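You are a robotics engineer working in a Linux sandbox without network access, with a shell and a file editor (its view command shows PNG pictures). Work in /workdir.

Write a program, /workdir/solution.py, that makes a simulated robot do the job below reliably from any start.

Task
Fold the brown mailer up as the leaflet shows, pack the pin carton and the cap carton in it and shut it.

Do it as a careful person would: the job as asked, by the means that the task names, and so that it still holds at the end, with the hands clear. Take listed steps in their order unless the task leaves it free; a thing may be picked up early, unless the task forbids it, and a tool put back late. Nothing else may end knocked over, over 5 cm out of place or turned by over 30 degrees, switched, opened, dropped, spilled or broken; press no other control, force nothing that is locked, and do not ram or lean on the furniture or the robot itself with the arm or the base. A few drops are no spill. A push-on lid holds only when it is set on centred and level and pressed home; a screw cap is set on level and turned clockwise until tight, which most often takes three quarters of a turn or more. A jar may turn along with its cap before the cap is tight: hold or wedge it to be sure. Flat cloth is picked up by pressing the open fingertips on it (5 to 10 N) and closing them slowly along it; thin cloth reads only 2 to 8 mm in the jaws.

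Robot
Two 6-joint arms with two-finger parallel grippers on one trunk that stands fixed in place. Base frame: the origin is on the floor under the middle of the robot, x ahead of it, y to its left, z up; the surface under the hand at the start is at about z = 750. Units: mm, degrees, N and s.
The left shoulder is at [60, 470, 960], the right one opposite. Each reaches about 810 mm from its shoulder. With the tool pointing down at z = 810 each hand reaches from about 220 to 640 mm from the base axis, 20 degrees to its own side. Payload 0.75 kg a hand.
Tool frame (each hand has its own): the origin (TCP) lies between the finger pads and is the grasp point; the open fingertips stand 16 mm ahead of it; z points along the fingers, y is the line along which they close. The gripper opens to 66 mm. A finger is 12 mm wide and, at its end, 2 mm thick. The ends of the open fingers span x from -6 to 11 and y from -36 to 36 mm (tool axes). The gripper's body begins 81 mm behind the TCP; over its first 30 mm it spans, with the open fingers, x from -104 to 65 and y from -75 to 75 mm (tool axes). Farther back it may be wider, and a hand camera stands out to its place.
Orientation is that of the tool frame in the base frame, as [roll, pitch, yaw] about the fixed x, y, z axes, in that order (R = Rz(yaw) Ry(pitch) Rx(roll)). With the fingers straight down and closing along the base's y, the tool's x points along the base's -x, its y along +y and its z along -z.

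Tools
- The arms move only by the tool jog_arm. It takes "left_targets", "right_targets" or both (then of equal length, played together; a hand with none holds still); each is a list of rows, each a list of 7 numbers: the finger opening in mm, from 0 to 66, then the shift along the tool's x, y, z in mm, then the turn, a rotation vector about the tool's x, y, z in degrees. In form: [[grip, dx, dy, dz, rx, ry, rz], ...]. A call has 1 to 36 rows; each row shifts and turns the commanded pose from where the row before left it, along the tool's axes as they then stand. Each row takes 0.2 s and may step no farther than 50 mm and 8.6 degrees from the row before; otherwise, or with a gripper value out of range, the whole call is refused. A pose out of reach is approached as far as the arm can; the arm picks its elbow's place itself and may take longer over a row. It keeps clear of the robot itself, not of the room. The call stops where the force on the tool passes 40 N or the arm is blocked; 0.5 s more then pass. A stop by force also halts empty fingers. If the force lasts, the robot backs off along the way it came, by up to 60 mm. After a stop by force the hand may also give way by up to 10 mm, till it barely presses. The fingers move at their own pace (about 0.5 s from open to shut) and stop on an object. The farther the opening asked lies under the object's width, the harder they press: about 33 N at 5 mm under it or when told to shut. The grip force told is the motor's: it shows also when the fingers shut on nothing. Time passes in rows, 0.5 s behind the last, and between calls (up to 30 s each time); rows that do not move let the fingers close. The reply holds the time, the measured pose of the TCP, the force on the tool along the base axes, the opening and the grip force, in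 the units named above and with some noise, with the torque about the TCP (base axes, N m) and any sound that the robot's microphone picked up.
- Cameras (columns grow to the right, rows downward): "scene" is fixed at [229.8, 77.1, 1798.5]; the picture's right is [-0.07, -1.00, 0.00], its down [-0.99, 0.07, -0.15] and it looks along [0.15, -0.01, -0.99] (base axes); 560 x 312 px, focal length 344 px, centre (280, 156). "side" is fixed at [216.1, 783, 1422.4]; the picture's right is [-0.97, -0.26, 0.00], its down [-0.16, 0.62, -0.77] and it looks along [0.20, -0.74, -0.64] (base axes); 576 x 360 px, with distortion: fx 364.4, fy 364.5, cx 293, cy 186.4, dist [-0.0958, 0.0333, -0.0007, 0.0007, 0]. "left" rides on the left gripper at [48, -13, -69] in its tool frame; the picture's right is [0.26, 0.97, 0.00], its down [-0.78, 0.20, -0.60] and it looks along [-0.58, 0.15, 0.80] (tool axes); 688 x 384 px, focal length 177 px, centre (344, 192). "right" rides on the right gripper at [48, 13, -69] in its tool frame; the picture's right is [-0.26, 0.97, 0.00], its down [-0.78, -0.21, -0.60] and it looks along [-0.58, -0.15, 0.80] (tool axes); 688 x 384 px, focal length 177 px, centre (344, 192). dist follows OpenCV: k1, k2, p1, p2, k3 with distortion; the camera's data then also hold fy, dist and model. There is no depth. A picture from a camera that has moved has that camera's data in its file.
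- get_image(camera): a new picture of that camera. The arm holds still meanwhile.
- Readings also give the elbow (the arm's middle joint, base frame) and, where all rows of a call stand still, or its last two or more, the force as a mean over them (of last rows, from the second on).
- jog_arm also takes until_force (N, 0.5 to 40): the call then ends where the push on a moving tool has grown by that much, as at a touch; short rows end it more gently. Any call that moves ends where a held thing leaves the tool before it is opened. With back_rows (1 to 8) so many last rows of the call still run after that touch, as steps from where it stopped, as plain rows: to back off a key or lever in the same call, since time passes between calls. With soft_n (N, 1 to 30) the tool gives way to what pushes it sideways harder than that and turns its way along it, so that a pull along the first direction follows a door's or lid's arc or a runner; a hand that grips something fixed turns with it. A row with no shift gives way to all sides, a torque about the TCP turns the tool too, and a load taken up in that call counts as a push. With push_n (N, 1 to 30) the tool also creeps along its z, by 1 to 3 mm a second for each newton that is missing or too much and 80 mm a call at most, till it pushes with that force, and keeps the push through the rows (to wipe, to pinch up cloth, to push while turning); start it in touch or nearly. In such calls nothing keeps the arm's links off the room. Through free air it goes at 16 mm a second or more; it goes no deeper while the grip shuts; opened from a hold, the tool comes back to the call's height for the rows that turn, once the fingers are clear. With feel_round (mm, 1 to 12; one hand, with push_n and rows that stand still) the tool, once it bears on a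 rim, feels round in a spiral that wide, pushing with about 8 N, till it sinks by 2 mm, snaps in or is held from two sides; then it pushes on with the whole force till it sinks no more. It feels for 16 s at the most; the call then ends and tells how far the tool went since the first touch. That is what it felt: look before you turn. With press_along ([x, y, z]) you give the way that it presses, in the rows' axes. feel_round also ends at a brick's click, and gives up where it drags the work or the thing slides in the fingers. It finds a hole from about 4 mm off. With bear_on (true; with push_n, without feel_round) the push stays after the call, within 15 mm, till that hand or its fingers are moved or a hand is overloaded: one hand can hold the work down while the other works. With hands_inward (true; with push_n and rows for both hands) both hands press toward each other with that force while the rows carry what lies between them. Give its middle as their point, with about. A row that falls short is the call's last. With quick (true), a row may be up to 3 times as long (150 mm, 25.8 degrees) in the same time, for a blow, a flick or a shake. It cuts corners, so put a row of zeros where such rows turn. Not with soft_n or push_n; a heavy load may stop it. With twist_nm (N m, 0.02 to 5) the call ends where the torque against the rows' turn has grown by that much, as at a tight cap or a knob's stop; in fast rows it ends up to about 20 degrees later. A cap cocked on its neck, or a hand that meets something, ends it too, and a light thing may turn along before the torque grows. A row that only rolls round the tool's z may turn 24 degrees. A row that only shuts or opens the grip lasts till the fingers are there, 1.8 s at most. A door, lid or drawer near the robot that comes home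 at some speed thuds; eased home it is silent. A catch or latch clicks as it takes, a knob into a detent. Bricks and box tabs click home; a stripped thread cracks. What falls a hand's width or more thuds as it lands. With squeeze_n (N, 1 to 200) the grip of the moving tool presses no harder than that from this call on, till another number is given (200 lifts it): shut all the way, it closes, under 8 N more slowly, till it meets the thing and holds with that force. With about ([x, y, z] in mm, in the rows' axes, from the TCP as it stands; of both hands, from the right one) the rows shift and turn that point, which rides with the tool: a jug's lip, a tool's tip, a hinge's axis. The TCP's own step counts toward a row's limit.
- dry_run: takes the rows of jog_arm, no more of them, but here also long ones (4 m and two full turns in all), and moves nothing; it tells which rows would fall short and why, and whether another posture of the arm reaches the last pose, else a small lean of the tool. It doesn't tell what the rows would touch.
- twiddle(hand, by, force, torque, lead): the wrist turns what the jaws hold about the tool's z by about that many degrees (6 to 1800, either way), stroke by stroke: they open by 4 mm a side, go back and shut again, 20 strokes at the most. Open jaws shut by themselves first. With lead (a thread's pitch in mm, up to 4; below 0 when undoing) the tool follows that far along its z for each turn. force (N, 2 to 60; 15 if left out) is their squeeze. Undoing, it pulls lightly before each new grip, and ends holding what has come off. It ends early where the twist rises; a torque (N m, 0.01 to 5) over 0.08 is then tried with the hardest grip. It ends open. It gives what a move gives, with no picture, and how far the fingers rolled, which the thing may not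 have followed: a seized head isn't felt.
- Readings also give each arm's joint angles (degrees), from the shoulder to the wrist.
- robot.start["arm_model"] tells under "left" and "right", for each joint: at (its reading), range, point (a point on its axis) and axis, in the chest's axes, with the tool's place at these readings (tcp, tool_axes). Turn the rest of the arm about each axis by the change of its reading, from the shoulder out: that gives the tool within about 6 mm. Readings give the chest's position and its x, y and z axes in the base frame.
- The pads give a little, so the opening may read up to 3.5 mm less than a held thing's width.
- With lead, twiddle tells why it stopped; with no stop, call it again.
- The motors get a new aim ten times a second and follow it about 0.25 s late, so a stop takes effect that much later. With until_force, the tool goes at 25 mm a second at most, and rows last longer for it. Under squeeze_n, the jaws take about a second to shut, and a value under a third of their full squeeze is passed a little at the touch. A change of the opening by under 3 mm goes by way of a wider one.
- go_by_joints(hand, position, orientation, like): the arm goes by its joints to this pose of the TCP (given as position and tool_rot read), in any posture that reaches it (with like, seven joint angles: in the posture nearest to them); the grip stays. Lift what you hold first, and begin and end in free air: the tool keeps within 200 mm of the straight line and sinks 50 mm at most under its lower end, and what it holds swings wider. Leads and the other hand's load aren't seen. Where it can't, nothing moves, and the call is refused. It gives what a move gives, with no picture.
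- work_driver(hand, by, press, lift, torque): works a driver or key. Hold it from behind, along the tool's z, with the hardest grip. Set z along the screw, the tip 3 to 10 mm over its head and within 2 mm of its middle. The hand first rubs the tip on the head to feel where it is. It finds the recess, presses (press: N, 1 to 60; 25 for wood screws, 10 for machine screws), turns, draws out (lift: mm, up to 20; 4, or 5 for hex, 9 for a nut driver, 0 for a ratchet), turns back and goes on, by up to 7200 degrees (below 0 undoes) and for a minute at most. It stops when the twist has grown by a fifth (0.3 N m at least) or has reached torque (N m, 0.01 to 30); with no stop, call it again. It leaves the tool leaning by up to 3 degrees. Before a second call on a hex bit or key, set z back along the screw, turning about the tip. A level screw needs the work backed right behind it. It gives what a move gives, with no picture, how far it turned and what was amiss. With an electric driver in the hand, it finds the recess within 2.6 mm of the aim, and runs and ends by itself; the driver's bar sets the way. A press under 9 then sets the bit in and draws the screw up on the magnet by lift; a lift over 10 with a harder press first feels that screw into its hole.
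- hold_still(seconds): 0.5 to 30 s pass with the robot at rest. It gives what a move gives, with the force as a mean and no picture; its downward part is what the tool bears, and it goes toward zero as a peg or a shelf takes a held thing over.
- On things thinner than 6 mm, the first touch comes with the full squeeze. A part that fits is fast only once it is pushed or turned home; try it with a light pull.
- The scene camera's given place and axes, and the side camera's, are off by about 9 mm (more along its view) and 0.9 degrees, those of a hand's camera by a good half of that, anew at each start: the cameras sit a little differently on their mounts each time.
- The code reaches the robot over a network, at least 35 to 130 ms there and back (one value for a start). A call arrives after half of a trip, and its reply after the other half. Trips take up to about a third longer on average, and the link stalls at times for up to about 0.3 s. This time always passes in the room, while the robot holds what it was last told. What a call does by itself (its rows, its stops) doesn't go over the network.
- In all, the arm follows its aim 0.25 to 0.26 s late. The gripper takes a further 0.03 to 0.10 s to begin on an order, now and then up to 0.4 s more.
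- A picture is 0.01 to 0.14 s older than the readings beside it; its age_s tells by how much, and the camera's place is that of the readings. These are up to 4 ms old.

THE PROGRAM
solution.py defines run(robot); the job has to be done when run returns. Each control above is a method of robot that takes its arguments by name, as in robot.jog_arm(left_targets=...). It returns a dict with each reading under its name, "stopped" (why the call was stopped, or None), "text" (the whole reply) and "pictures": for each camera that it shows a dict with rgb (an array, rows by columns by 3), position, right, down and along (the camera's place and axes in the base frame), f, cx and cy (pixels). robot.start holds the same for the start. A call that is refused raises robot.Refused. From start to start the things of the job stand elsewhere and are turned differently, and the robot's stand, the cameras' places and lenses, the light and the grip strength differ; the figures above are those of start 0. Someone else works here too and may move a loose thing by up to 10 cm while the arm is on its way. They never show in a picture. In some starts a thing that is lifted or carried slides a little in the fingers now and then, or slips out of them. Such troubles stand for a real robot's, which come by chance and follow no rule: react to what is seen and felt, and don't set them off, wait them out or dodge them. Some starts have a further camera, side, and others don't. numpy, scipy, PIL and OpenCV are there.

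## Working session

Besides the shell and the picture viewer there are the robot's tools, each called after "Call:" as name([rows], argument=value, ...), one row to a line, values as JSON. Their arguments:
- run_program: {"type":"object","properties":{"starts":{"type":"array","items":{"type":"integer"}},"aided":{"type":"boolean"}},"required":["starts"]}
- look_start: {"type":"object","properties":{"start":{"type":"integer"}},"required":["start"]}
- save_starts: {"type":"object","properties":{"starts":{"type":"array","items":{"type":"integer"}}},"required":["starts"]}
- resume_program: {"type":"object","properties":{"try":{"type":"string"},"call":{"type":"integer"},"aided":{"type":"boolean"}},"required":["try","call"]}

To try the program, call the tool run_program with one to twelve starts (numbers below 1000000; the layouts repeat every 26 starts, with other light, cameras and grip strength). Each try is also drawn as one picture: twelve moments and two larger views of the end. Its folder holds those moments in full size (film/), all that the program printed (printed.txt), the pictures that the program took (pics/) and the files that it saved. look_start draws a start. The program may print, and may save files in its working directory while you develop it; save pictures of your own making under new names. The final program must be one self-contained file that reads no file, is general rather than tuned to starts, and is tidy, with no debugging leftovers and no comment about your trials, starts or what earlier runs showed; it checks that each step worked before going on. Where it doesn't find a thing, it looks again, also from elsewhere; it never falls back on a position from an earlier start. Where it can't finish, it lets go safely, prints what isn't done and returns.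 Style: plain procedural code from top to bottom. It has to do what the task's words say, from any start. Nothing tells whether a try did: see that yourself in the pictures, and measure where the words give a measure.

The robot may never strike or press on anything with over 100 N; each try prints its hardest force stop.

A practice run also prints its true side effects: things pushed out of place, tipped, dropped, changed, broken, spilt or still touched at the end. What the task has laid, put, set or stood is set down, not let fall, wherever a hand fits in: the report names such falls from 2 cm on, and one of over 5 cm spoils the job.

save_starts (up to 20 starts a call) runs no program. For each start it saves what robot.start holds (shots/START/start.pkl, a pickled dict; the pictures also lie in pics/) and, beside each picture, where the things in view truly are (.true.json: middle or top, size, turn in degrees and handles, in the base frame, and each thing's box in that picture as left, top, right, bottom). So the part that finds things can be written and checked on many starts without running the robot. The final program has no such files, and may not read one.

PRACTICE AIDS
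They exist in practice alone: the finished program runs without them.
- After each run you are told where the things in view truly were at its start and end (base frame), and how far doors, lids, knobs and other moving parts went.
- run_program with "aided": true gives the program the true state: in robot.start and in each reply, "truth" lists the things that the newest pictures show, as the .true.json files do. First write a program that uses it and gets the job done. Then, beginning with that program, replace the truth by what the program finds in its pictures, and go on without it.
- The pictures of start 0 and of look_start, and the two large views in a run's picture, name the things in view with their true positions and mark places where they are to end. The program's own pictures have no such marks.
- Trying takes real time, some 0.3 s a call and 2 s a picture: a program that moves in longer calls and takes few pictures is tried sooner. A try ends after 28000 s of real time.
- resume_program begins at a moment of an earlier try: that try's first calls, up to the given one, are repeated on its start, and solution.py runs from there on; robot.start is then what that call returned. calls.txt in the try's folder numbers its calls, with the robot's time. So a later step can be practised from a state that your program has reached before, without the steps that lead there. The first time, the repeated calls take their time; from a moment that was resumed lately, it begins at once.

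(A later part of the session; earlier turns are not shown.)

```bash
cd /workdir && cat src/b_see.py
```

```text
# ---------------------------------------------------------------- the mailer's shape
# Its frame: the origin under the middle of the floor, a towards the lid, b to the left, z up.

CARD = 2.6
OUTLINES = {
    'floor': [(-51.5, -88.2), (51.5, -88.2), (51.5, 88.2), (-51.5, 88.2)],
    'front wall': [(-51.5, 84.8), (-110.4, 84.8), (-110.4, 9), (-104, 7), (-100.5, 0), (-104, -7), (-110.4, -9),
                   (-110.4, -84.8), (-51.5, -84.8)],
    'back wall': [(51.5, -84.8), (110.4, -84.8), (110.4, 84.8), (51.5, 84.8)],
    'lid': [(110.4, -76.9), (210, -76.9), (210, 76.9), (110.4, 76.9)],
    'tuck flap': [(210, -73), (247, -73), (258, -68), (263, -57), (263, 57), (258, 68), (247, 73), (210, 73)],
}
HINGES = {'front wall': ('floor', 0, -51.5), 'back wall': ('floor', 0, 51.5), 'lid': ('back wall', 0, 110.4),
          'tuck flap': ('lid', 0, 210.0)}                 # parent, the axis across the crease, the crease's place
SIDE_PARTS = {
    'wing': ('lid', 76.9, [(114, 76.9), (203, 76.9), (203, 81), (186, 126), (160, 126), (140, 116), (124, 101), (114, 84)]),
    'back ear': ('back wall', 84.8, [(54.5, 84.8), (108.5, 84.8), (107, 104), (92, 130.6), (58, 130.6), (54.5, 126)]),
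    'front ear': ('front wall', 84.8, [(-54.5, 84.8), (-108.5, 84.8), (-107, 104), (-92, 130.6), (-58, 130.6), (-54.5, 126)]),
    'outer wall': ('floor', 88.2, [(-51.5, 88.2), (51.5, 88.2), (51.5, 147.3), (-51.5, 147.3)]),
    'wall top': ('outer wall', 147.3, [(-48.5, 147.3), (48.5, 147.3), (48.5, 154), (-48.5, 154)]),
    'inner wall': ('wall top', 154.0, [(-48.5, 154), (48.5, 154), (46.3, 210), (10, 210), (9, 212.4),
                                       (-9, 212.4), (-10, 210), (-46.3, 210)]),
}
for _side, _sign in SIDE.items():
    for _name, (_parent, _crease, _outline) in SIDE_PARTS.items():
        OUTLINES[_side + ' ' + _name] = [(a, _sign * b) for a, b in _outline]
        HINGES[_side + ' ' + _name] = (_side + ' ' + _parent if _parent in SIDE_PARTS else _parent, 1, _sign * _crease)


def edge_samples(outline):
    """Points along both rims of a panel, and the rim's direction at each."""
    corners = np.array(outline, float)
    points, directions = [], []
    for first, second in zip(corners, np.roll(corners, -1, 0)):
        length = np.linalg.norm(second - first)
        count = max(1, int(length / 4))
        for share in (np.arange(count) + 0.5) / count:
            for z in (0, CARD):
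                points.append([*(first + share * (second - first)), z])
                directions.append([*((second - first) / length), 0])
    return np.array(points), np.array(directions)


SAMPLES = {name: edge_samples(outline) for name, outline in OUTLINES.items()}


def panel_poses(angles):
    poses = {'floor': (np.eye(3), np.zeros(3))}
    for name, (parent, across, crease) in HINGES.items():
        angle = np.radians(angles.get(name, 0.0)) * np.sign(crease)
        fold = np.eye(3)
        fold[across, across] = fold[2, 2] = np.cos(angle)
        fold[2, across], fold[across, 2] = np.sin(angle), -np.sin(angle)
        pivot = np.array([0, 0, CARD / 2])
        pivot[across] = crease
        rotation, origin = poses[parent]
        poses[name] = (rotation @ fold, origin + rotation @ (pivot - fold @ pivot))
    return poses


def rim_points(angles, along=0.0):
    poses = panel_poses(angles)
    return np.vstack([(points + along * directions) @ poses[name][0].T + poses[name][1]
                      for name, (points, directions) in SAMPLES.items()])


# ---------------------------------------------------------------- seeing

def take(name):
    """A picture: brown is about 1 on card and 0 on the table, clear is 0 where the black robot hides the view."""
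    return prepare(name, STATE['robot'].get_image(camera=name)['pictures'][name])


def prepare(name, picture):
    rgb, lens = picture['rgb'], (picture['f'], picture['cx'] - 0.5, picture['cy'] - 0.5)
    if 'dist' in picture:
        given, wanted = (np.array([[lens[0], 0, lens[1]], [0, f, lens[2]], [0, 0, 1]]) for f in (picture['fy'], lens[0]))
        rgb = cv2.undistort(rgb, given, np.array(picture['dist']), None, wanted)
    smooth = cv2.GaussianBlur(rgb.astype(np.float32), (0, 0), 0.7) + 6
    warmth = np.log(smooth[..., 0] / smooth[..., 2])
    redness = np.log(smooth[..., 0] / smooth[..., 1])
    light = smooth.max(2)
    counts, edges = np.histogram(warmth[light > 80], np.arange(-0.4, 1.2, 0.02))
    counts = np.convolve(counts, [1, 2, 3, 2, 1], 'same')
    grey = edges[np.argmax(np.sqrt(counts[:-18] * (counts[18:] + 0.002 * counts.max())) * (counts[:-18] + 1) ** 0.1)] + 0.01
    table = (np.abs(warmth - grey) < 0.04) & (light > 80)
    brown = (warmth - grey) / 0.36
    daylight = np.percentile(light[table], 70)
    clear = light > np.where(brown > 0.7, 0.22, 0.5) * daylight
    view = dict(name=name, brown=brown, clear=clear.astype(np.float32), lens=lens,
                blue=np.clip((grey - warmth) / 0.6, 0, 1) * (light > 50),
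                orange=np.clip((redness - np.median(redness[table]) - 0.03) / 0.35, 0, 1) * (light > 0.58 * daylight),
                axes=np.stack([picture['right'], picture['down'], picture['along']], 1), place=np.array(picture['position']))
    if name in SIDE:
        place, axes = STATE[name]['camera']
        rotation = view['axes'] @ axes.T
        view['joints'] = inverse(name, view['place'] - rotation @ place, Rotation.from_matrix(rotation).as_matrix())
    elif 'scene' in STATE:
        view['axes'], view['place'] = STATE['scene']
    return view


def camera_of(view, box, offsets=None, mount=None):
    """The camera's axes, place and lens in the frame of a mailer that lies at box = (x, y, yaw)."""
    axes, place = view['axes'], view['place']
    if view['name'] in SIDE:
        arm = STATE[view['name']]
        mount = arm['mount'] if mount is None else mount
        position, rotation = forward(view['name'], view['joints'] + (arm['offsets'] if offsets is None else offsets))[:2]
        axes, place = rotation @ arm['camera'][1] @ turn(mount[3:]), position + rotation @ (arm['camera'][0] + mount[:3])
    back = turn([0, 0, -box[2]])
    return back @ axes, back @ (place - [box[0], box[1], TABLE]), view['lens']


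def nudged(camera, by):
    return turn(by[3:6]) @ camera[0], camera[1] + by[:3], camera[2]


def project(camera, points):
    axes, place, (focal, column, row) = camera
    seen = (points - place) @ axes
    return np.array([column, row]) + focal * seen[..., :2] / np.maximum(seen[..., 2:], 8), seen[..., 2]


def sample(image, pixels):
    return map_coordinates(image, [pixels[..., 1], pixels[..., 0]], order=1)


def silhouette(camera, angles, shape):
    poses = panel_poses(angles)
    mask = np.zeros(shape, np.uint8)
    for name, outline in OUTLINES.items():
        corners = np.array(outline, float)
        rim = np.vstack([np.linspace(a, b, 4, endpoint=False) for a, b in zip(corners, np.roll(corners, -1, 0))])
        for z in (0, CARD / 2, CARD):
            pixels = project(camera, np.c_[rim, np.full(len(rim), z)] @ poses[name][0].T + poses[name][1])[0]
            cv2.fillPoly(mask, [np.round(np.clip(pixels, -4000, 4000) * 8).astype(np.int32)], 1, shift=3)
    return mask.astype(np.float32)


def rim_matches(view, camera, angles, reach):
    """Pair the model's outline with the nearest card-to-table edges of the picture, within reach pixels."""
    pixels, depth = project(camera, rim_points(angles))
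    tangent = project(camera, rim_points(angles, 1.0))[0] - pixels
    normal = tangent[:, ::-1] * [1, -1] / (np.linalg.norm(tangent, axis=1, keepdims=True) + 1e-9)
    mask = silhouette(camera, angles, view['brown'].shape)
    step = sample(mask, pixels - 1.6 * normal) - sample(mask, pixels + 1.6 * normal)
    normal *= np.where(step < 0, -1, 1)[:, None]
    outer = np.nonzero((np.abs(step) > 0.6) & (depth > 20) & (sample(mask, pixels + 5 * normal) < 0.3)
                       & (sample(mask, pixels - 4 * normal) > 0.7))[0]
    span = np.arange(-reach - 3, reach + 5)
    lines = pixels[outer, None] + span[None, :, None] * normal[outer, None]
    brown, clear = sample(view['brown'], lines), sample(view['clear'], lines) > 0.9
    k = np.arange(3, len(span) - 4)
    edge = ((brown[:, k] >= 0.5) & (brown[:, k + 1] < 0.5) & (brown[:, k - 2] > 0.65) & (brown[:, k - 2] < 1.7)
            & (brown[:, k + 3] < 0.4) & clear[:, k - 2] & clear[:, k] & clear[:, k + 1] & clear[:, k + 3])
    offset = span[k] + (brown[:, k] - 0.5) / np.maximum(brown[:, k] - brown[:, k + 1], 1e-6)
    nearest = np.argmin(np.where(edge, np.abs(offset), 1e9), 1)
    rows = np.arange(len(outer))
    found = edge[rows, nearest]
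    index = outer[found]
    visible = clear[:, reach] & clear[:, reach + 6]
    return index, normal[index], pixels[index] + offset[rows, nearest][found, None] * normal[index], outer[visible]


def misses(camera, points, matches):
    index, normal, pixels = matches[:3]
    return ((project(camera, points[index])[0] - pixels) * normal).sum(1)


def fit_outline(views, model, spread, reaches=(30, 22, 16, 11, 8, 6, 4, 3, 3)):
    """Adjust the parameters of model(x) -> (cameras, angles), each within about its spread, to the pictures' edges."""
    spread = np.array(spread, float)
    x = np.zeros(len(spread))
    for reach in reaches:
        cameras, angles = model(x * spread)
        matches = [rim_matches(view, camera, angles, reach) for view, camera in zip(views, cameras)]

        def errors(trial):
            cameras, angles = model(trial * spread)
            points = rim_points(angles)
            return np.concatenate([misses(camera, points, each) for camera, each in zip(cameras, matches)])

        error = errors(x)
        slopes = np.stack([(errors(x + 0.01 * unit) - error) * 100 for unit in np.eye(len(x))], 1)
        step, scale = np.zeros(len(x)), max(1.0, reach / 4)
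        for _ in range(4):
            weights = 1 / (1 + ((error + slopes @ step) / scale) ** 2) / (3 * scale) ** 2
            information = slopes.T @ (slopes * weights[:, None]) + np.eye(len(x))
            step = -np.linalg.solve(information, slopes.T @ (weights * error) + x)
        x = x + step
    share = len(error) / max(40, sum(len(each[3]) for each in matches))
    return x * spread, share, matches


def plan_view(view, image, height, cell, centre, half):
    """An image laid out on a level plane of the base frame, half cells each way: rows run along x, columns along y."""
    x, y = np.mgrid[-half[0]:half[0] + 1, -half[1]:half[1] + 1] * cell + np.reshape(centre[:2], (2, 1, 1))
    pixels, depth = project(camera_of(view, np.zeros(3)), np.stack([x, y, np.full(x.shape, height)], -1))
    return (sample(image, pixels) * (depth > 20)).astype(np.float32)


def card_votes(view):
    return np.where((view['brown'] > 0.5) & (view['brown'] < 2.2), 1.0, -1.0) * view['clear']


def find_mailer(view, near, span, yaws):
    """Search a picture for the mailer, folded as it is thought to be, within span mm; gives (x, y, yaw) and a score."""
    reach = int(span / 4)
    plan = plan_view(view, card_votes(view), 0, 4.0, near, (85 + reach, 85 + reach))
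    eye = camera_of(view, [*near[:2], 0])[1]
    poses = panel_poses(STATE['angles'])
    best = (-1e9, None)
    for yaw in yaws:
        shape = np.zeros((171, 171), np.float32)
        for name, outline in OUTLINES.items():
            corners = (np.c_[outline, np.full(len(outline), CARD / 2)] @ poses[name][0].T + poses[name][1]) @ turn([0, 0, yaw]).T
            shadow = eye[:2] + (corners[:, :2] - eye[:2]) * eye[2] / (eye[2] - corners[:, 2:])
            cv2.fillPoly(shape, [np.round((shadow[:, ::-1] / 4 + 85) * 8).astype(np.int32)], 1, shift=3)
        scores = cv2.matchTemplate(plan, 1.5 * shape - 0.5 * cv2.dilate(shape, np.ones((11, 11))), cv2.TM_CCORR) / shape.sum()
        row, column = np.unravel_index(np.argmax(scores), scores.shape)
        if scores[row, column] > best[0]:
            best = (scores[row, column], np.array([near[0] + 4.0 * (row - reach), near[1] + 4.0 * (column - reach), yaw]))
    return best[1], best[0]


def sight_blank(view):
    """The flat blank's place as one picture gives it, that picture's edge matches and its camera; None if it is not seen well."""
    box, score = find_mailer(view, (370, 0), 260, range(-66, 67, 3))
    camera = camera_of(view, box)
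    _, share, matches = fit_outline([view], lambda x: ([nudged(camera, x)], {}), [15, 15, 12, 4, 4, 4],
                                       (40, 30, 22, 16, 11, 8, 6, 4, 3, 3) if view['name'] in SIDE else (6, 4, 3, 2))
    return (box, matches[0]) if score > 0.2 and share > 0.65 and len(matches[0][0]) > 100 else None


def calibrate_scene(view):
    """Correct the fixed camera's pose by the blank, whose place the hands' cameras have given."""
    camera = camera_of(view, STATE['box'])
    by, share, _ = fit_outline([view], lambda x: ([nudged(camera, x)], {}), [9, 9, 14, 0.9, 0.9, 0.9], (16, 12, 8, 6, 4, 3, 2, 2))
    axes, place, _ = nudged(camera, by)
    if share > 0.7:
        STATE['scene'] = (box_axes() @ axes, to_base(place))
    return share > 0.7


def overlap(views, box, angles):
    return sum((card_votes(view) * silhouette(camera_of(view, box), angles, view['brown'].shape)).sum() for view in views)


def fit_mailer(views, spreads):
    """Refine the mailer's place and the named fold angles; gives the share of its outline that was found."""
    box, angles, count = STATE['box'], STATE['angles'], len(views)

    def model(x):
        cameras = [nudged(camera_of(view, box + x[:3]), np.r_[x[3 + 3 * k:6 + 3 * k], 0, 0, 0]) for k, view in enumerate(views)]
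        return cameras, {**angles, **{name: angles.get(name, 0) + by for name, by in zip(spreads, x[3 + 3 * count:])}}

    x, share, _ = fit_outline(views, model, [10, 10, 5] + [0.8] * 3 * count + list(spreads.values()), (9, 7, 5, 4, 3, 2, 2))
    STATE.update(box=box + x[:3], angles=model(x)[1])
    return share


def solve_calibration(sightings):
    """Fit the blank's place and each arm's joint offsets and camera mount; gives each picture's mean miss."""
    spread = np.array([100, 100, 30] + [1.5, 1, 1, 4, 2, 3, 5, 5, 5, 0.6, 0.6, 0.6] * 2, float)
    start = np.r_[np.median([box for _, box, _ in sightings], 0), np.zeros(24)]
    points = rim_points({})

    def errors(x):
        own = {'left': x[3:15], 'right': x[15:]}
        return [misses(camera_of(view, x[:3], own[view['name']][:6], own[view['name']][6:]), points, matches)
                for view, _, matches in sightings]

    x = least_squares(lambda x: np.concatenate([each / 8 for each in errors(x)] + [(x - start) / spread]), start, x_scale=spread).x
    STATE['box'] = x[:3]
    STATE['left'].update(offsets=x[3:9], mount=x[9:15])
    STATE['right'].update(offsets=x[15:21], mount=x[21:])
    return [np.abs(each).mean() for each in errors(x)]


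def calibrate():
    """Look at the flat blank from several postures of each arm, to learn where it lies and how arms and cameras misread."""
    postures = [((-60, 30, 130), 0, 0, 180), ((-30, 150, 75), 90, 45, 180), ((-30, 40, 100), 135, 35, 180),
                ((0, 120, 105), 0, 0, 90), ((0, 100, 85), 90, 40, 90)]
    take_aim()
    for hand in SIDE:
        rest(hand)
    guess = (sight_blank(take('scene')) or [np.array([350.0, 0, 0])])[0]
    sightings = []
    for hand, side in SIDE.items():
        for (a, b, z), towards, lean, camera in postures:
            STATE['box'] = np.array([np.clip(guess[0], 330, 400), side * np.clip(side * guess[1], -20, 45), 0])
            jump(hand, (a, side * b, z), own(hand, towards, lean, camera), grip=66)
            view = take(hand)
            sighting = sight_blank(view)
            if sighting:
                sightings.append((view, *sighting))
                guess = sighting[0]
        rest(hand)
    while True:
        require(all(sum(view['name'] == hand for view, _, _ in sightings) >= 4 for hand in SIDE), 'the blank was not seen well enough')
        miss = solve_calibration(sightings)
        tell('cal %s %s' % (f0(miss, 1), f0(STATE['box'], 1)))
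        if max(miss) < 1.5:
            break
        del sightings[int(np.argmax(miss))]
    STATE.pop('scene', None)
    require(calibrate_scene(take('scene')), 'the fixed camera does not show the blank where the hands saw it')


def angle(name):
    return STATE['angles'].get(name, 0.0)


def choose(views, choices):
    """Of several sets of fold angles, adopt the one whose outline covers the card in the pictures best."""
    STATE['angles'] = max(({**STATE['angles'], **choice} for choice in choices), key=lambda each: overlap(views, STATE['box'], each))


def locate(hand=None, unsure=(), here=False):
    """Find the mailer anew, from above and with one hand's camera; unsure lists, for doubtful folds, how they may stand.

    Gives how far, in mm, it was from where it was thought to be."""
    if hand and not here:
        jump(hand, (10, 225 * SIDE[hand], 200), own(hand, 90, 50, 90), grip=66)
    views = [take(name) for name in ('scene', hand) if name]
    before = STATE['box']
    for choices in unsure:
        choose(views, choices)
    angles = STATE['angles']
    found = find_mailer(views[0], before, 132, before[2] + np.arange(-45, 46, 3))[0]
    moved = overlap(views[:1], found, angles) > 1.05 * overlap(views[:1], before, angles)
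    fits = []
    for box in [before] + [found] * int(moved):
        STATE.update(box=box, angles=angles)
        spreads = {name: 4 for name in ('back wall', 'front wall') if angle(name) > 20}
        if angle('back wall') > 20:
            spreads.update({name: 3 for name in ('lid', 'tuck flap', 'left wing', 'right wing')})
        for _ in range(2 if unsure else 1):
            for choices in unsure:
                choose(views, choices)
                spreads.update({name: 10 for name in choices[0] if name in spreads})
            share = fit_mailer(views, spreads)
        fits.append((share, STATE['box'], STATE['angles']))
    share, STATE['box'], STATE['angles'] = max(fits, key=lambda fit: fit[0])
    report(views, share)
    require(share > 0.45, 'the mailer is not seen as it should be')
    return np.linalg.norm((STATE['box'] - before) * [1, 1, 2])


def one_of(name, *angles):
    return [{name: each} for each in angles]


def check_place():
    """A last look before a hand comes down on the mailer."""
    require(locate() < 20, 'the mailer has moved')
```

```bash
cd /workdir && cat src/d_pack.py src/e_shut.py src/f_main.py
```

```text
# ---------------------------------------------------------------- the cartons

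CARTONS = {'left': ('pin carton', 'blue', (80.0, 54.0, 17.0)), 'right': ('cap carton', 'orange', (66.0, 46.0, 18.0))}
SWEPT = ((230, 520, 265), (340, 410, 360), (200, 555, 215), (200, 650, 135))        # x from, x to and |y| of where the work passes low


def find_carton(view, hand, near, span, cell, yaws, lift=0.0):
    """Search a picture for a carton's top, a coloured frame round a white label; gives (x, y, yaw) and a score."""
    _, colour, (length, width, height) = CARTONS[hand]
    half, reach = int(56 / cell), (np.array(span) / cell).astype(int)
    plan = plan_view(view, view[colour], height + lift, cell, near, half + reach)
    plan = cv2.morphologyEx(plan, cv2.MORPH_TOPHAT, cv2.getStructuringElement(cv2.MORPH_ELLIPSE, (int(27 / cell) | 1,) * 2))
    x, y = np.mgrid[-half:half + 1, -half:half + 1] * cell
    blur = max(cell, 0.6 * np.linalg.norm(camera_of(view, [*near[:2], 0])[1]) / view['lens'][0])
    best = (-1.0, None)
    for yaw in yaws:
        along, across = (np.abs(x * way[0] + y * way[1]) for way in (heading(yaw), heading(yaw + 90)))
        top, label = (np.clip(0.5 + np.minimum(share * length / 2 - along, share * width / 2 - across) / blur / 2.5, 0, 1)
                      for share in (1.0, 0.78))
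        frame = (top - label - (top - label).mean()).astype(np.float32)
        power = cv2.matchTemplate(plan ** 2, np.ones_like(frame), cv2.TM_CCORR)
        scores = cv2.matchTemplate(plan, frame, cv2.TM_CCORR) / np.sqrt((power + 0.002 * frame.size) * (frame ** 2).sum())
        row, column = np.unravel_index(np.argmax(scores), scores.shape)
        if scores[row, column] > best[0]:
            best = (scores[row, column], np.array([near[0] + cell * (row - reach[0]), near[1] + cell * (column - reach[1]), yaw]))
    return best[1], best[0]


def seek_carton(hand):
    """Where a carton lies on the table, seen from above or else by a hand's camera."""
    for camera in ('scene', hand, OTHER[hand]):
        if camera in SIDE:
            jump(camera, to_box((400, 270 * SIDE[camera], TABLE + 280)), box_axes().T @ own(camera, 90, 0, 90), grip=66)
        place, score = find_carton(take(camera), hand, (440, 0), (240, 590), 3.0, range(0, 180, 6)); tell('seek %s %.2f' % (f0(place), score))
        if camera in SIDE:
            rest(camera)
        if score > (0.55 if camera in SIDE else 0.42):
            return place
    raise Trouble('the %s is not to be seen' % CARTONS[hand][0])


def sight_carton(hand, near):
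    """A close look with the hand's own camera at a carton on the table."""
    view = take(hand)
    place = find_carton(view, hand, near, (120, 120), 3.0, near[2] + np.arange(-90, 90, 6))[0]
    place, score = find_carton(view, hand, place, (7, 7), 1.0, place[2] + np.arange(-6, 7, 1.5)); tell('sight %s %.2f' % (f0(place - near), score))
    require(score > 0.5, 'the %s is not under the hand' % CARTONS[hand][0])
    return place


def grasp_axes(yaw, tilt):
    """Fingers closing across a carton whose length lies along yaw; the camera is at that end and the body leans away from it."""
    return turn([0, 0, yaw]) @ turn([0, -tilt, 0]) @ tilted(0, 0, 0)


def over(place, height, tilt, grip=None):
    """The waypoint of a hand that grasps a carton at place = (x, y, yaw) of the base frame."""
    return way(to_box((*place[:2], TABLE + height)), box_axes().T @ grasp_axes(place[2], tilt), grip)


def clear_of_box(point, rotation):
    """Whether the gripper, its fingertips at a point of the base frame, keeps off the box and its upright lid."""
    outline = np.vstack([GRIPPER, (GRIPPER + np.roll(GRIPPER, 2, 0)) / 2, [(-110, 0, -138), (3, 36, 16), (3, -36, 16)]])
    a, b, z = np.array([to_box(point + rotation @ (each - fingertip(0, 0))) for each in outline]).T
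    walls = (np.abs(a) < 58) & (np.abs(b) < 95) & (z < 68)
    lid = (np.abs(a - 52) < 28) & (np.abs(b) < 140) & (z < 225)
    return angle('back wall') < 30 or not (walls | lid).any()


def graspable(hand, place, tilt):
    poses = [(np.array([*place[:2], TABLE + height]), grasp_axes(place[2], tilt)) for height in (5, 80)]
    return all(within_reach(hand, *pose) and clear_of_box(*pose) for pose in poses)


def easy_yaw(hand, place):
    """Of the two ways round to grasp a carton, the one from which the wrist can turn it into the box."""
    x, y = place[:2] - shoulder(hand)[:2]
    bearing = np.degrees(np.arctan2(y, x))
    return bearing + SIDE[hand] * ((SIDE[hand] * (place[2] - bearing) - 30) % 180 + 30)


def holding(hand):
    return abs(opening(hand) - CARTONS[hand][2][1]) < 6


def pick(hand, place, tilt):
    """Grasp the carton that lies at place and lift it a little."""
    jump(hand, *over(place, 85, tilt)[:2], grip=66)
    for height, slip in ((30, 20), (6, 8)):
        seen = sight_carton(hand, place)
        require(np.linalg.norm(seen - place) < slip, 'the %s has moved' % CARTONS[hand][0])
        place = seen
        move(hand, [over(place, height, tilt)], pace=0.4 * height + 4)
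    require(lag(hand)[2] < 6, 'a finger came down on the %s' % CARTONS[hand][0])
    move(hand, [way(grip=CARTONS[hand][2][1] - 6), way(), way(), way()], pace=10); tell('grasp', hand)
    require(holding(hand), 'the %s is not in the fingers' % CARTONS[hand][0])
    STATE[hand]['holds'] = 'carton'
    move(hand, [over(place, 21, tilt)], pace=8); tell('lift', hand)
    return place


def in_the_way(hand, place, margin):
    length, width, _ = CARTONS[hand][2]
    for along, across in np.mgrid[-0.5:0.6:0.5, -0.5:0.6:0.5].reshape(2, -1).T:
        x, y, _ = to_base((along * length, across * width, 0), place)
        spot = tuple(float(v) for v in to_box((x, y, TABLE))[:2])
        if (any(near - margin < x < far + margin and abs(y) < wide + margin for near, far, wide in SWEPT)
                or any(cv2.pointPolygonTest(np.array(each, np.float32), spot, True) > -margin for each in OUTLINES.values())):
            return True
    return False


def park(hand, place):
    """Carry a carton, low over the table, to where it is out of the hands' way and lies well for packing.

    The table may end on the left, and cables lie on the right, so it goes little farther out than it was."""
    side = SIDE[hand]
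    widest = np.clip(place[1] + 25, 268, 390) if hand == 'left' else 345
    spots = [np.array([x, side * y, side * yaw]) for x in range(470, 590, 15) for y in np.arange(widest, 245, -15) for yaw in (40, 15, 90)]
    spots.sort(key=lambda spot: np.linalg.norm(spot[:2] - place[:2]) + 3 * max(0, spot[0] - 500))
    for spot in [each for each in spots if graspable(hand, each, 12) and not in_the_way(hand, each, 9)][:6]:
        for tilt in (12, -12, 0, 24, -24, 34, -34):
            for swivel in (spot[2] - place[2] + 90) % 180 - np.array([90, 270, -90]):
                for yaw in (place[2], place[2] + 180):
                    route = np.linspace([*place[:2], yaw], [*spot[:2], yaw + swivel], 13)
                    if abs(swivel) < 140 and all(graspable(hand, each, tilt) for each in route):
                        pick(hand, route[0], tilt)
                        move(hand, [over(each, 21, tilt) for each in route[3::3]], pace=14)
                        require(holding(hand), 'the %s slipped out of the fingers' % CARTONS[hand][0])
                        move(hand, [over(route[-1], 5.5, tilt)], pace=4); tell('parked', hand)
                        STATE[hand]['holds'] = None
                        move(hand, [way(grip=66), way(), way(), over(route[-1], 85, tilt)], pace=15)
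                        rest(hand)
                        return
    raise Trouble('the %s lies out of reach' % CARTONS[hand][0])


def clear_carton(hand):
    """See that a carton lies out of the way of the folding."""
    locate()
    place = seek_carton(hand)
    if in_the_way(hand, place, 3):
        park(hand, place)
        require(not in_the_way(hand, seek_carton(hand), -5), 'it does not lie where it was put')


def packed(view):
    """The cartons that lie in the box, with their places in the mailer's frame.

    Brown card round any white label looks a little like the orange frame, so a second find at one spot must be a clear one."""
    found = {}
    for hand, (_, _, size) in CARTONS.items():
        place, score = find_carton(view, hand, STATE['box'], (45, 75), 1.5, STATE['box'][2] + np.arange(-90, 90, 6), CARD)
        label = plan_view(view, (view['brown'] < 0.45) * view['clear'], CARD + size[2], 2.0, place, (6, 6)).mean()
        point = to_box((*place[:2], TABLE)); tell('packed %s %.2f %.2f' % (f0(point), score, label))
        taken = any(np.linalg.norm(point - each) < 40 for each in found.values())
        if score > (0.5 if taken else 0.35) and label > 0.6 and abs(point[0]) < 30 and abs(point[1]) < 60:
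            found[hand] = point
    return found


def look_inside(hand):
    jump(hand, (-45, 130 * SIDE[hand], 170), own(hand, 120, 38, 110), grip=66)
    return take(hand)


def stow(hand, place, lift):
    """Carry the carton held at place over the side wall and set it down on its half of the floor, or lift mm higher.

    In the box the hand leans inwards, to keep its outer finger off the wall."""
    side, width = SIDE[hand], CARTONS[hand][2][1]
    b = side * (57 - width / 2)

    def leaning(degrees):
        return turn([side * degrees, 0, 0]) @ grasp_axes(0, 12)

    beside = [*to_base((np.clip(where(hand)[0], 10, 130), side * 295, 0))[:2], STATE['box'][2]]
    move(hand, [over(each, 24, 12) for each in np.linspace(place, beside, 5)[1:]] + [way((10, side * 190, 24))], pace=16)
    check_place()
    move(hand, [way((0, side * 160, 80), leaning(0)), way((0, b + side, 80))], pace=20); tell('above', hand)
    require(holding(hand), 'the %s slipped out of the fingers' % CARTONS[hand][0])
    tip = where(hand)
    place, score = find_carton(take(hand), hand, to_base(tip), (30, 8), 1.5, STATE['box'][2] + np.arange(-9, 10, 3), tip[2] - 6)
    a = 1 + (np.clip(tip[0] - to_box((*place[:2], TABLE))[0], -22, 16) if score > 0.4 else 0); tell('held %.1f %.2f' % (a, score))
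    move(hand, [way((a, b + side, 30 + lift), leaning(4)), way((a, b, 16 + lift), leaning(5)), way((a, b, 9.5 + lift))], pace=6); tell('down', hand)
    require(lag(hand)[2] < 9, 'the %s caught on something' % CARTONS[hand][0])
    STATE[hand]['holds'] = None
    move(hand, [way(None, leaning(8), width + 4), way(), way()], pace=6); tell('open', hand)
    move(hand, [way((a, b, 34 + lift))], pace=6)
    move(hand, [way((-5, b + side * 3, 90), leaning(0)), way((-30, side * 150, 130))], pace=20); tell('out', hand)


def pack(hand):
    for each in SIDE:
        free_hand(each)
    locate()
    if np.abs((STATE['box'] - HOME) / (20, 20, 7)).max() > 1:
        clamp_front_wall('left' if STATE['box'][1] > 0 else 'right', 88)
        for each in SIDE:
            free_hand(each)
    locate(hand)
    inside = packed(look_inside(hand))
    if hand not in inside:
        rest(hand)
        for _ in range(2):
            place = seek_carton(hand)
            place[2] = easy_yaw(hand, place)
            if graspable(hand, place, 12):
                break
            park(hand, place)
        stow(hand, pick(hand, place, 12), 18 * any(SIDE[hand] * other[1] > -16 for other in inside.values()))
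        locate(hand)
        require(hand in packed(look_inside(hand)), 'it is not seen in the box')
    rest(hand)

# ---------------------------------------------------------------- the lid

TUCKED = 114                                                # the tuck flap's angle at which it just clears the front wall


def clamp_side_wall(hand):
    """Pinch a finished side wall from the front and press it down."""
    side = SIDE[hand]
    rotation = turn([side * 3, 0, 0]) @ tilted(180, 40)
    point = np.array([-4, side * 85, 41])
    free_hand(OTHER[hand])
    locate()
    jump(hand, point - 120 * rotation[:, 2] + [0, side * 70, 0], rotation, grip=34)
    check_place()
    move(hand, [way(point - 100 * rotation[:, 2], rotation), way(point)], pace=18)
    move(hand, [way(grip=16), way(grip=0), way(), way()], pace=10)
    require(5 < opening(hand) < 15, 'the side wall is not in the fingers')
    STATE[hand]['holds'] = 'side wall'
    press_down(hand, 15, HOME + (16, 0, 0))


def fold_tuck(hand):
    """Pinch the tuck flap's end from the side and roll the wrist."""
    side, start = SIDE[hand], int(angle('tuck flap'))

    def at(degrees, grip, out=0):
        point, rotation = handle('tuck flap', (243, 55 * side), -108 * side, {**STATE['angles'], 'tuck flap': degrees}, side)
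        return way(point - out * rotation[:, 2] + 2 * UP, rotation, grip)

    jump(hand, *at(start, 56, 130)[:2], grip=56)
    move(hand, [at(start, 56 if start < 30 else 36)], pace=20)
    pinch(hand, 'tuck flap')
    move(hand, [at(each, 0) for each in np.linspace(start, 125, 25)], pace=9); tell('125', hand)
    pause(6)
    move(hand, [at(each, 0) for each in range(120, 74, -5)] + [at(75, 24), way(), at(75, 24, 40), at(75, 24, 130)], pace=14); tell('tuck', hand)
    STATE['angles']['tuck flap'] = 72


def fold_wing(hand):
    """The front finger of the open hand sweeps the wing round; then the hand closes over wing and lid, like a peg."""
    side = SIDE[hand]
    rotation = own(hand, 90, 72, 90)
    front = 1 if rotation[0, 1] < 0 else -1

    def at(a, b, grip=66):
        return way((a, side * b, 112), rotation, grip)

    jump(hand, (86, 215 * side, 130), rotation, front, 66)
    move(hand, [at(86, 110)], front, pace=20)
    move(hand, [at(40, 108), at(10, 102)], front, pace=6); tell('forward', hand, front)
    move(hand, [at(5, 90), at(8, 75), at(18, 58, 60), at(28, 47, 45)], front, pace=5); tell('round', hand, front)
    move(hand, [at(38, 47, 16), way()], front, pace=4); tell('peg', hand, front)
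    pause(8)
    move(hand, [at(24, 52, 50), at(16, 75, 60), at(16, 100, 60), at(16, 200, 60)], front, pace=10); tell('wing', hand, front)
    STATE['angles'].update({hand + ' wing': 88, 'back wall': 88, 'lid': 0})


def fold_flaps(hand):
    """Fold the wing on this hand's side, and the tuck flap if it still stands up."""
    flaps = [one_of('tuck flap', 0, 25, 50, 72), one_of(hand + ' wing', 0, 15, 40, 65, 88)]
    clamp_side_wall(OTHER[hand])
    locate(hand, flaps)
    if angle('tuck flap') < 55:
        fold_tuck(hand)
    fold_wing(hand)
    locate(hand, flaps)
    require(angle('tuck flap') > 55 and angle(hand + ' wing') > 75, 'they spring back too far')


def pin_front_wall(hand):
    """Press the shut fingers across the front wall's top edge, clear of the wings' way."""
    rotation = own(hand, 145, 48, 235)
    spot = np.array([-42, 20 * SIDE[hand], 58])
    jump(hand, (-55, 70 * SIDE[hand], 115), rotation, grip=0)
    check_place()
    move(hand, [way(spot + 16 * UP, rotation)], pace=15)
    move(hand, [way(spot), way(push=-14 * UP)], pace=3); tell('pinned', hand)
    require(lag(hand)[2] > -5, 'the finger missed the front wall')


def lid_slope():
    """How far the lid has come down: 0 is upright, 90 is shut."""
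    return angle('back wall') + angle('lid') - 90


def straddle(slope, tuck, spare=0, out=0):
    """The waypoint at which one of the right hand's fingertips lies on the lid and the other on the tuck flap."""
    angles = {**STATE['angles'], 'lid': slope + 90 - angle('back wall'), 'tuck flap': tuck}
    rear, front = (on_panel(panel, (a, -25), angles) for panel, a in (('lid', 178), ('tuck flap', 242)))
    lean = np.degrees(np.arctan2(rear[2] - front[2], rear[0] - front[0]))
    rotation = turn([0, -lean, 0]) @ own('right', 90, np.interp(slope, [5, 47, 72], [55, 28, 8]), 90)
    return way((rear + front) / 2 - out * rotation[:, 2], rotation, min(66, np.linalg.norm(rear - front) + spare))


def steer_lid(slopes):
    """Lead the pinched corner of lid and tuck flap along its arc, making up for how far the hand trails."""
    lead = np.zeros(3)
    for slope in slopes:
        if slope > lid_slope() - 4:
            point, rotation = straddle(slope, TUCKED)[:2]
            move('right', [way(point + lead, rotation)], pace=5); tell('%d %s w%.1f' % (slope, f0(where('right') - point), opening('right')), 'right')
            require(where('right')[2] - point[2] < 14, 'the lid caught on the box')
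            lead = np.clip(lead + 0.8 * (point - where('right')), -10, 10)
            STATE['angles'].update({'back wall': 91, 'lid': slope - 1, 'tuck flap': TUCKED})


def lower_lid():
    """Bring the lid down with the tuck flap bent under it, so that flap and wings go inside."""
    held = lid_slope() < 36
    if held:
        pin_front_wall('left')
        locate('right', here=True)
    point, rotation, grip, _ = straddle(lid_slope(), angle('tuck flap'), 20, 110)
    jump('right', point, rotation, grip=grip)
    move('right', [straddle(lid_slope(), angle('tuck flap'), 20)], pace=15); tell('round', 'right')
    start = max(6, lid_slope())
    move('right', [straddle(start, angle('tuck flap') + 8), straddle(start, TUCKED)], pace=9); tell('pinched w%.1f' % opening('right'), 'right')
    steer_lid([8, 18, 28, 38, 47])
    if held:
        tell('holder', 'left')
        move('left', [way(push=np.zeros(3)), way(where('left') + (-6, 6, 8)), way((-52, 50, 95)), way((-55, 150, 145))], pace=12)
    steer_lid([55, 63, 70])
    rest('left')


def press_lid():
    """Press the lid home with the rear finger of the open hand."""
    rotation = own('right', 90, 0, 90)
    rear = 1 if rotation[0, 1] > 0 else -1

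    def at(slope, lean, grip, rise=0, push=None):
        angles = {**STATE['angles'], 'lid': slope + 90 - angle('back wall')}
        return way(on_panel('lid', (178, -14), angles) + rise * UP, turn([0, -lean, 0]) @ rotation, grip, push)

    if where('right')[2] > 130:
        jump('right', *at(lid_slope(), 0, 66, 70)[:2], rear, 66)
    move('right', [at(max(77, lid_slope()), 12, 54), at(84, 0, 66)], rear, pace=4); tell('82', 'right', rear)
    move('right', [at(90, -5, 66, 0, -7 * UP)], rear, pace=3); tell('90', 'right', rear)
    pause(8)
    move('right', [way(push=np.zeros(3)), way(where('right', rear) + 20 * UP)], rear, pace=3)
    move('right', [way(where('right', rear) + 120 * UP)], rear); tell('end')


def shut_lid():
    stands = [[{'lid': lid, 'tuck flap': tuck} for lid in (0, 15, 30, 42, 52) for tuck in (60, 73)]
              + [{'lid': lid, 'tuck flap': tuck} for lid, tuck in ((66, 102), (78, 97), (90, 90))]]
    for hand in SIDE:
        free_hand(hand)
    locate('right', stands)
    if lid_slope() < 61:
        lower_lid()
    if lid_slope() < 85:
        press_lid()
        locate('right', stands)
    require(lid_slope() >= 85, 'it does not stay shut')

# ---------------------------------------------------------------- the job

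def back_off():
    """Set down or let go of whatever the hands hold, and take them away; the one that holds the box down goes last."""
    for hand in sorted(SIDE, key=lambda each: STATE[each]['push'][2], reverse=True):
        try:
            if STATE[hand]['holds'] == 'carton' and holding(hand):
                tip = where(hand)
                if abs(tip[1]) < 170 and tip[2] > 30:
                    move(hand, [way((tip[0], tip[1], 85)), way((0, 190 * SIDE[hand], 85))])
                move(hand, [way((*where(hand)[:2], 6))], pace=8)
            if where(hand)[2] < 190:
                release(hand)
                move(hand, [way(where(hand) + (0, 40 * SIDE[hand], 40))])
        except Trouble as trouble:
            print('The %s hand could not draw back: %s' % (hand, trouble))
        STATE[hand]['holds'] = None
    try:
        for hand in SIDE:
            rest(hand)
        take_aim()
    except Trouble as trouble:
        print('The hands could not go to rest: %s' % trouble)


def attempt(title, step, *arguments):
    """Try a step a few times; each step begins by looking at how things stand and ends by checking its result."""
    for _ in range(6):
        try:
            step(*arguments)
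            return True
        except Trouble as trouble:
            print('Trying to %s: %s' % (title, trouble)); tell()
            back_off()
    return False


def find_blank():
    calibrate()
    STATE['first x'] = STATE['box'][0]


STEPS = [('find the blank', find_blank),
         ('move the pin carton aside', clear_carton, 'left'),
         ('move the cap carton aside', clear_carton, 'right'),
         ('raise the back wall', raise_back_wall),
         ('raise the front wall', raise_front_wall),
         ('fold in the right ears', fold_ears, 'right'),
         ('fold in the left ears', fold_ears, 'left'),
         ('roll the left side wall over', roll_side_wall, 'left'),
         ('roll the right side wall over', roll_side_wall, 'right'),
         ('pack the pin carton', pack, 'left'),
         ('pack the cap carton', pack, 'right'),
         ('fold the tuck flap and the left wing', fold_flaps, 'left'),
         ('fold the right wing', fold_flaps, 'right'),
         ('shut the lid', shut_lid)]


def run(robot):
    wake(robot)
    for number, step in enumerate(STEPS):
        if not attempt(*step):
            print('Not done: ' + '; '.join(each[0] for each in STEPS[number:]))
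            return
    back_off()
    print('The mailer is folded, packed and shut.')
```

```bash
cd /workdir && cat src/z_dev.py; cat /tmp/t76.py; cat tools/peels.py; cat mk.sh; cat lg
```

```text
# ================= development only
import pickle, glob
np.set_printoptions(suppress=True, precision=1, linewidth=150)
import builtins
say = builtins.print
def logprint(*a):
    with open('log.txt', 'a') as f: say(*a, file=f)
DEV = dict(n=0, log=[], truth={})
class Proxy:
    def __init__(s, r): s.r = r; s.start = r.start; s.Refused = r.Refused
    def __getattr__(s, k):
        def call(**kw):
            r = getattr(s.r, k)(**kw); DEV['n'] += 1
            DEV['truth'] = {t['name']: t for t in r.get('truth', [])} or DEV['truth']
            if k == 'get_image':
                pickle.dump((r, {a: b for a, b in STATE.items() if a not in ('robot', 'reply')}), open('p%d_%s.pkl' % (DEV['n'], kw['camera']), 'wb'))
            else:
                snd = [l[:200] for l in r['text'].split('\n') if any(w in l.lower() for w in ('sound', 'heard', 'short', 'reach', 'clear of'))]
                if snd: print('   #', DEV['n'], *snd)
                DEV['log'].append((DEV['n'], k, {h: dict(STATE[h]) for h in SIDE}, {a: b for a, b in r.items() if a not in ('pictures', 'text')}))
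            return r
        return call
SH = {'left':'L','right':'R','front':'f','back':'b','outer':'out','inner':'in','wall':'','ear':'e','top':'top','lid':'lid','wing':'w','tuck':'tuck','flap':''}
def f0(v, n=0): return '(' + ' '.join('%.*f' % (n, x) for x in v) + ')'
def parts():
    o = []; s = ''
    for n, t in DEV['truth'].items():
        if 'now' in t and abs(t['now']) > 1 and not any(w in n for w in DEV.get('hide', ())): o.append(''.join(SH[w] for w in n.split()[2:]) + '=%d' % round(t['now']))
        elif n == 'brown mailer':
            q = to_box(t['centre']); s = '[%d %d %d y%d%s] ' % (round(q[0]), round(q[1]), round(q[2]), round(t['yaw'] + 90 - STATE['box'][2]), ' t%d' % t['tilt'] if t['tilt'] > 1 else '')
    return s + ' '.join(sorted(o))
def felt(hand): return box_axes().T @ np.array(STATE['reply'][hand + '_ft_force'])
def tell(tag='', h=None, finger=0):
    s = '%d %s' % (DEV['n'], tag)
    if h:
        p, R = STATE[h]['goal']; g = to_box(p + R @ fingertip(finger, STATE[h]['grip'])); w = where(h, finger)
        s += ' %s%s e%s F%s' % (h[0], f0(w), f0(w - g, 1), f0(felt(h)))
        if STATE[h]['grip'] < STATE['reply'][h + '_grip_width'] - 1: s += ' g%.1f' % STATE['reply'][h + '_grip_width']
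    print(s, parts())
def ang(n): return DEV['truth'].get('brown mailer '+n,{}).get('now',-999)
def pic(c, tag=''):
    STATE['robot'].get_image(camera=c); tell('pic ' + c + ' ' + tag)
def mark(name):
    pickle.dump(({a: b for a, b in STATE.items() if a not in ('robot', 'reply')}, DEV['n']), open('mark_%s.pkl' % name, 'wb')); print('== mark', name, 'call', DEV['n'])
def rundir(run):
    r = str(run).split('.'); return glob.glob('/workdir/runs/%03d_' % int(r[0]) + ('start' + r[1] if r[1:] else '*'))[0]
def resume(robot, run, name):
    st, DEV['n'] = pickle.load(open(rundir(run) + '/mark_%s.pkl' % name, 'rb'))
    STATE.update(st); STATE.update(robot=Proxy(robot), reply=robot.start); DEV['truth'] = {t['name']: t for t in robot.start.get('truth', [])}
def begin(robot):
    wake(Proxy(robot)); DEV['truth'] = {t['name']: t for t in robot.start.get('truth', [])}
def run(robot):
    globals()['print'] = logprint
    try: trial(robot)
    except Trouble as e: say('TROUBLE', e); tell()
    finally: pickle.dump(DEV['log'], open('log.pkl', 'wb'))
def dry(hand, point, R, grip, finger):
    R = box_axes() @ R; p = to_base(point) - R @ fingertip(finger, grip); p0, R0 = read_pose(hand)
    r = STATE['robot'].r.dry_run(**{hand + '_targets': [[float(grip), *map(float, R0.T @ (p - p0)), *map(float, turn_of(R0.T @ R))]]})
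    return r['text']
def retruth(off=(2,0)):
    t = DEV['truth']['brown mailer']; STATE['box'] = np.array([t['centre'][0]+off[0], t['centre'][1]+off[1], t['yaw']+90.])
def DEVHOOK(*a): pass
def resume_pic(robot, run, n):
    st = pickle.load(open(glob.glob(rundir(run) + '/p%d_*.pkl' % n)[0], 'rb'))[1]; DEV['n'] = n
    STATE.update(st); STATE.update(robot=Proxy(robot), reply=robot.start); DEV['truth'] = {t['name']: t for t in robot.start.get('truth', [])}

def true_carton(hand):
    t = DEV['truth'][CARTONS[hand][0]]; return to_box(t['centre'])[:2], t['yaw'] - STATE['box'][2]
def cartons(): print('  ', *['%s%s y%d t%d' % (n[:3], f0(to_box(t['centre'])), t['yaw'] - STATE['box'][2], t['tilt']) for n, t in DEV['truth'].items() if 'carton' in n])

def report(views, share):
    s = 'LOC %s %s sh%.2f' % ('+'.join(v['name'][0] for v in views), f0(STATE['box'], 1), share)
    s += ' {' + ' '.join(''.join(SH[w] for w in n.split()) + '=%d' % round(a) for n, a in sorted(STATE['angles'].items()) if abs(a) > 2 and (len(views) > 1 or n.split()[0] not in SIDE)) + '}'
    tell(s)
def chain(robot, first=0, last=99, tries=4):
    import time
    t0 = time.time()
    for k, (title, step, *args) in enumerate(STEPS[first:last], first):
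        n = 0
        for n in range(tries):
            try: step(*args); break
            except Trouble as e: print('!! %s: %s' % (title, e)); tell(); DEV.setdefault('fails', []).append('%d:%s' % (k, str(e)[:50])); back_off()
        else:
            print('GAVE UP', k, title); break
        mark('s%d' % k)
    else:
        if last >= len(STEPS): back_off()
    say('SUMMARY step', k, 't', STATE['reply']['t'], 'real', int(time.time() - t0), DEV.get('fails', ''), parts())
good_peel = peel
def peel(hand, crease, outwards, length, rotation, force, limit):
    if limit == 48 or DEV.get('bad'+hand) or hand == 'left': return good_peel(hand, crease, outwards, length, rotation, force, limit)
    DEV['bad'+hand] = 1
    out = heading(outwards)
    edge = on_flap(crease, outwards, length + 1, 0)
    for lean in (30, 24, 30, 18, 35):
        rotation = own(hand, 90, lean, 180)
        finger = -1 if rotation[2, 1] > 0 else 1
        move(hand, [way(edge + 10 * out + 30 * UP, rotation, 66)], finger, pace=35)
        move(hand, [way(edge + 10 * out + 6 * UP)], finger, pace=12)
        move(hand, [way(edge + 9 * out - UP, push=-6 * UP)], finger, pace=3); tell('down', hand, finger)
        bias = (where(hand, finger) - edge)[2] * UP
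        move(hand, [way(edge + 9 * out + bias, push=-3 * UP), way(edge + bias, push=-3 * UP - 2.5 * out), way(push=-2.5 * UP - (force + 1.5) * out)], finger, pace=3); tell('edge', hand, finger)
        bias += np.clip((where(hand, finger) - edge) @ out, -4, 4) * out
        move(hand, [way(edge + bias), way(edge + bias + 4 * UP, push=-force * out)], finger, pace=1)
        def arc(a, b): move(hand, [way(on_flap(crease, outwards, length + 1, each) + bias, push=swing(outwards, each, -force, 1)) for each in np.linspace(a, b, 1 + round((b - a) / 4))], finger, pace=2.5); tell('peel', hand, finger)
        arc(8, 16)
        if lag(hand) @ swing(outwards, 16, -1) < 4:
            arc(20, 54); pause(2)
            move(hand, [way(push=np.zeros(3)), way(on_flap(crease, outwards, length + 18, 36))], finger, pace=10); tell('set', hand, finger)
            return
        move(hand, [way(push=np.zeros(3)), way(on_flap(crease, outwards, length + 18, 12))], finger, pace=10)
good_lock = lock_side_wall
def lock_side_wall(hand):
    if hand == 'left' and not DEV.get('cr'):
        DEV['cr'] = 1; crease_wall_top(hand)
    good_lock(hand)
def trial(robot):
    begin(robot); chain(robot,0,9,3)
import sys,glob,re
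for run in sys.argv[1:]:
  for d in sorted(glob.glob('/workdir/runs/%03d_*'%int(run)),key=lambda s:int(s.split('start')[1])):
    L=open(d+'/log.txt').read().split('\n'); on=False; out=''
    for l in L:
        if l.startswith('== mark s6 '): on=True; out=d.split('start')[1]+' L:'
        if l.startswith('== mark s7 '): print(out); out=d.split('start')[1]+' R:'
        if l.startswith('== mark s8 '): break
        if not on: continue
        m=re.match(r'\d+ (edge|peel|set|low|over|high|curl) ([lr])\(.*?\) e\((.*?)\)',l)
        if m:
            S=m.group(2).upper(); a=[int((re.search(r'\b%s%s=(-?\d+)'%(S,k),l) or [0,0])[1]) for k in ('out','top','in')]
            e=[float(x) for x in m.group(3).split()]
            if m.group(1)=='edge': out+=' |e%d'%abs(e[1])
            elif m.group(1)!='low': out+=' %s%d/%d/%d'%(m.group(1)[0],*a)
        if l.startswith('!!'): out+=' !!\n      '
        if 'click' in l: out+=' click'
    print(out)
#!/bin/bash
cat /workdir/src/[a-y]_*.py /workdir/src/z_dev.py - > /workdir/solution.py; python3 -m py_compile /workdir/solution.py
#!/bin/bash
# lg run.start from-mark to-mark [hide-regex]
d=$(ls -d /workdir/runs/$(printf %03d ${1%.*})_start${1#*.})
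awk -v a="== mark s$2 " -v b="== mark s$3 " -v f=$2 'BEGIN{p=(f<0)} index($0,b){p=0} p{print} index($0,a){p=1}' $d/log.txt | sed -E "s/ ?\b(${4:-XXX})=-?[0-9]+//g" | cut -c1-${W:-175}
```

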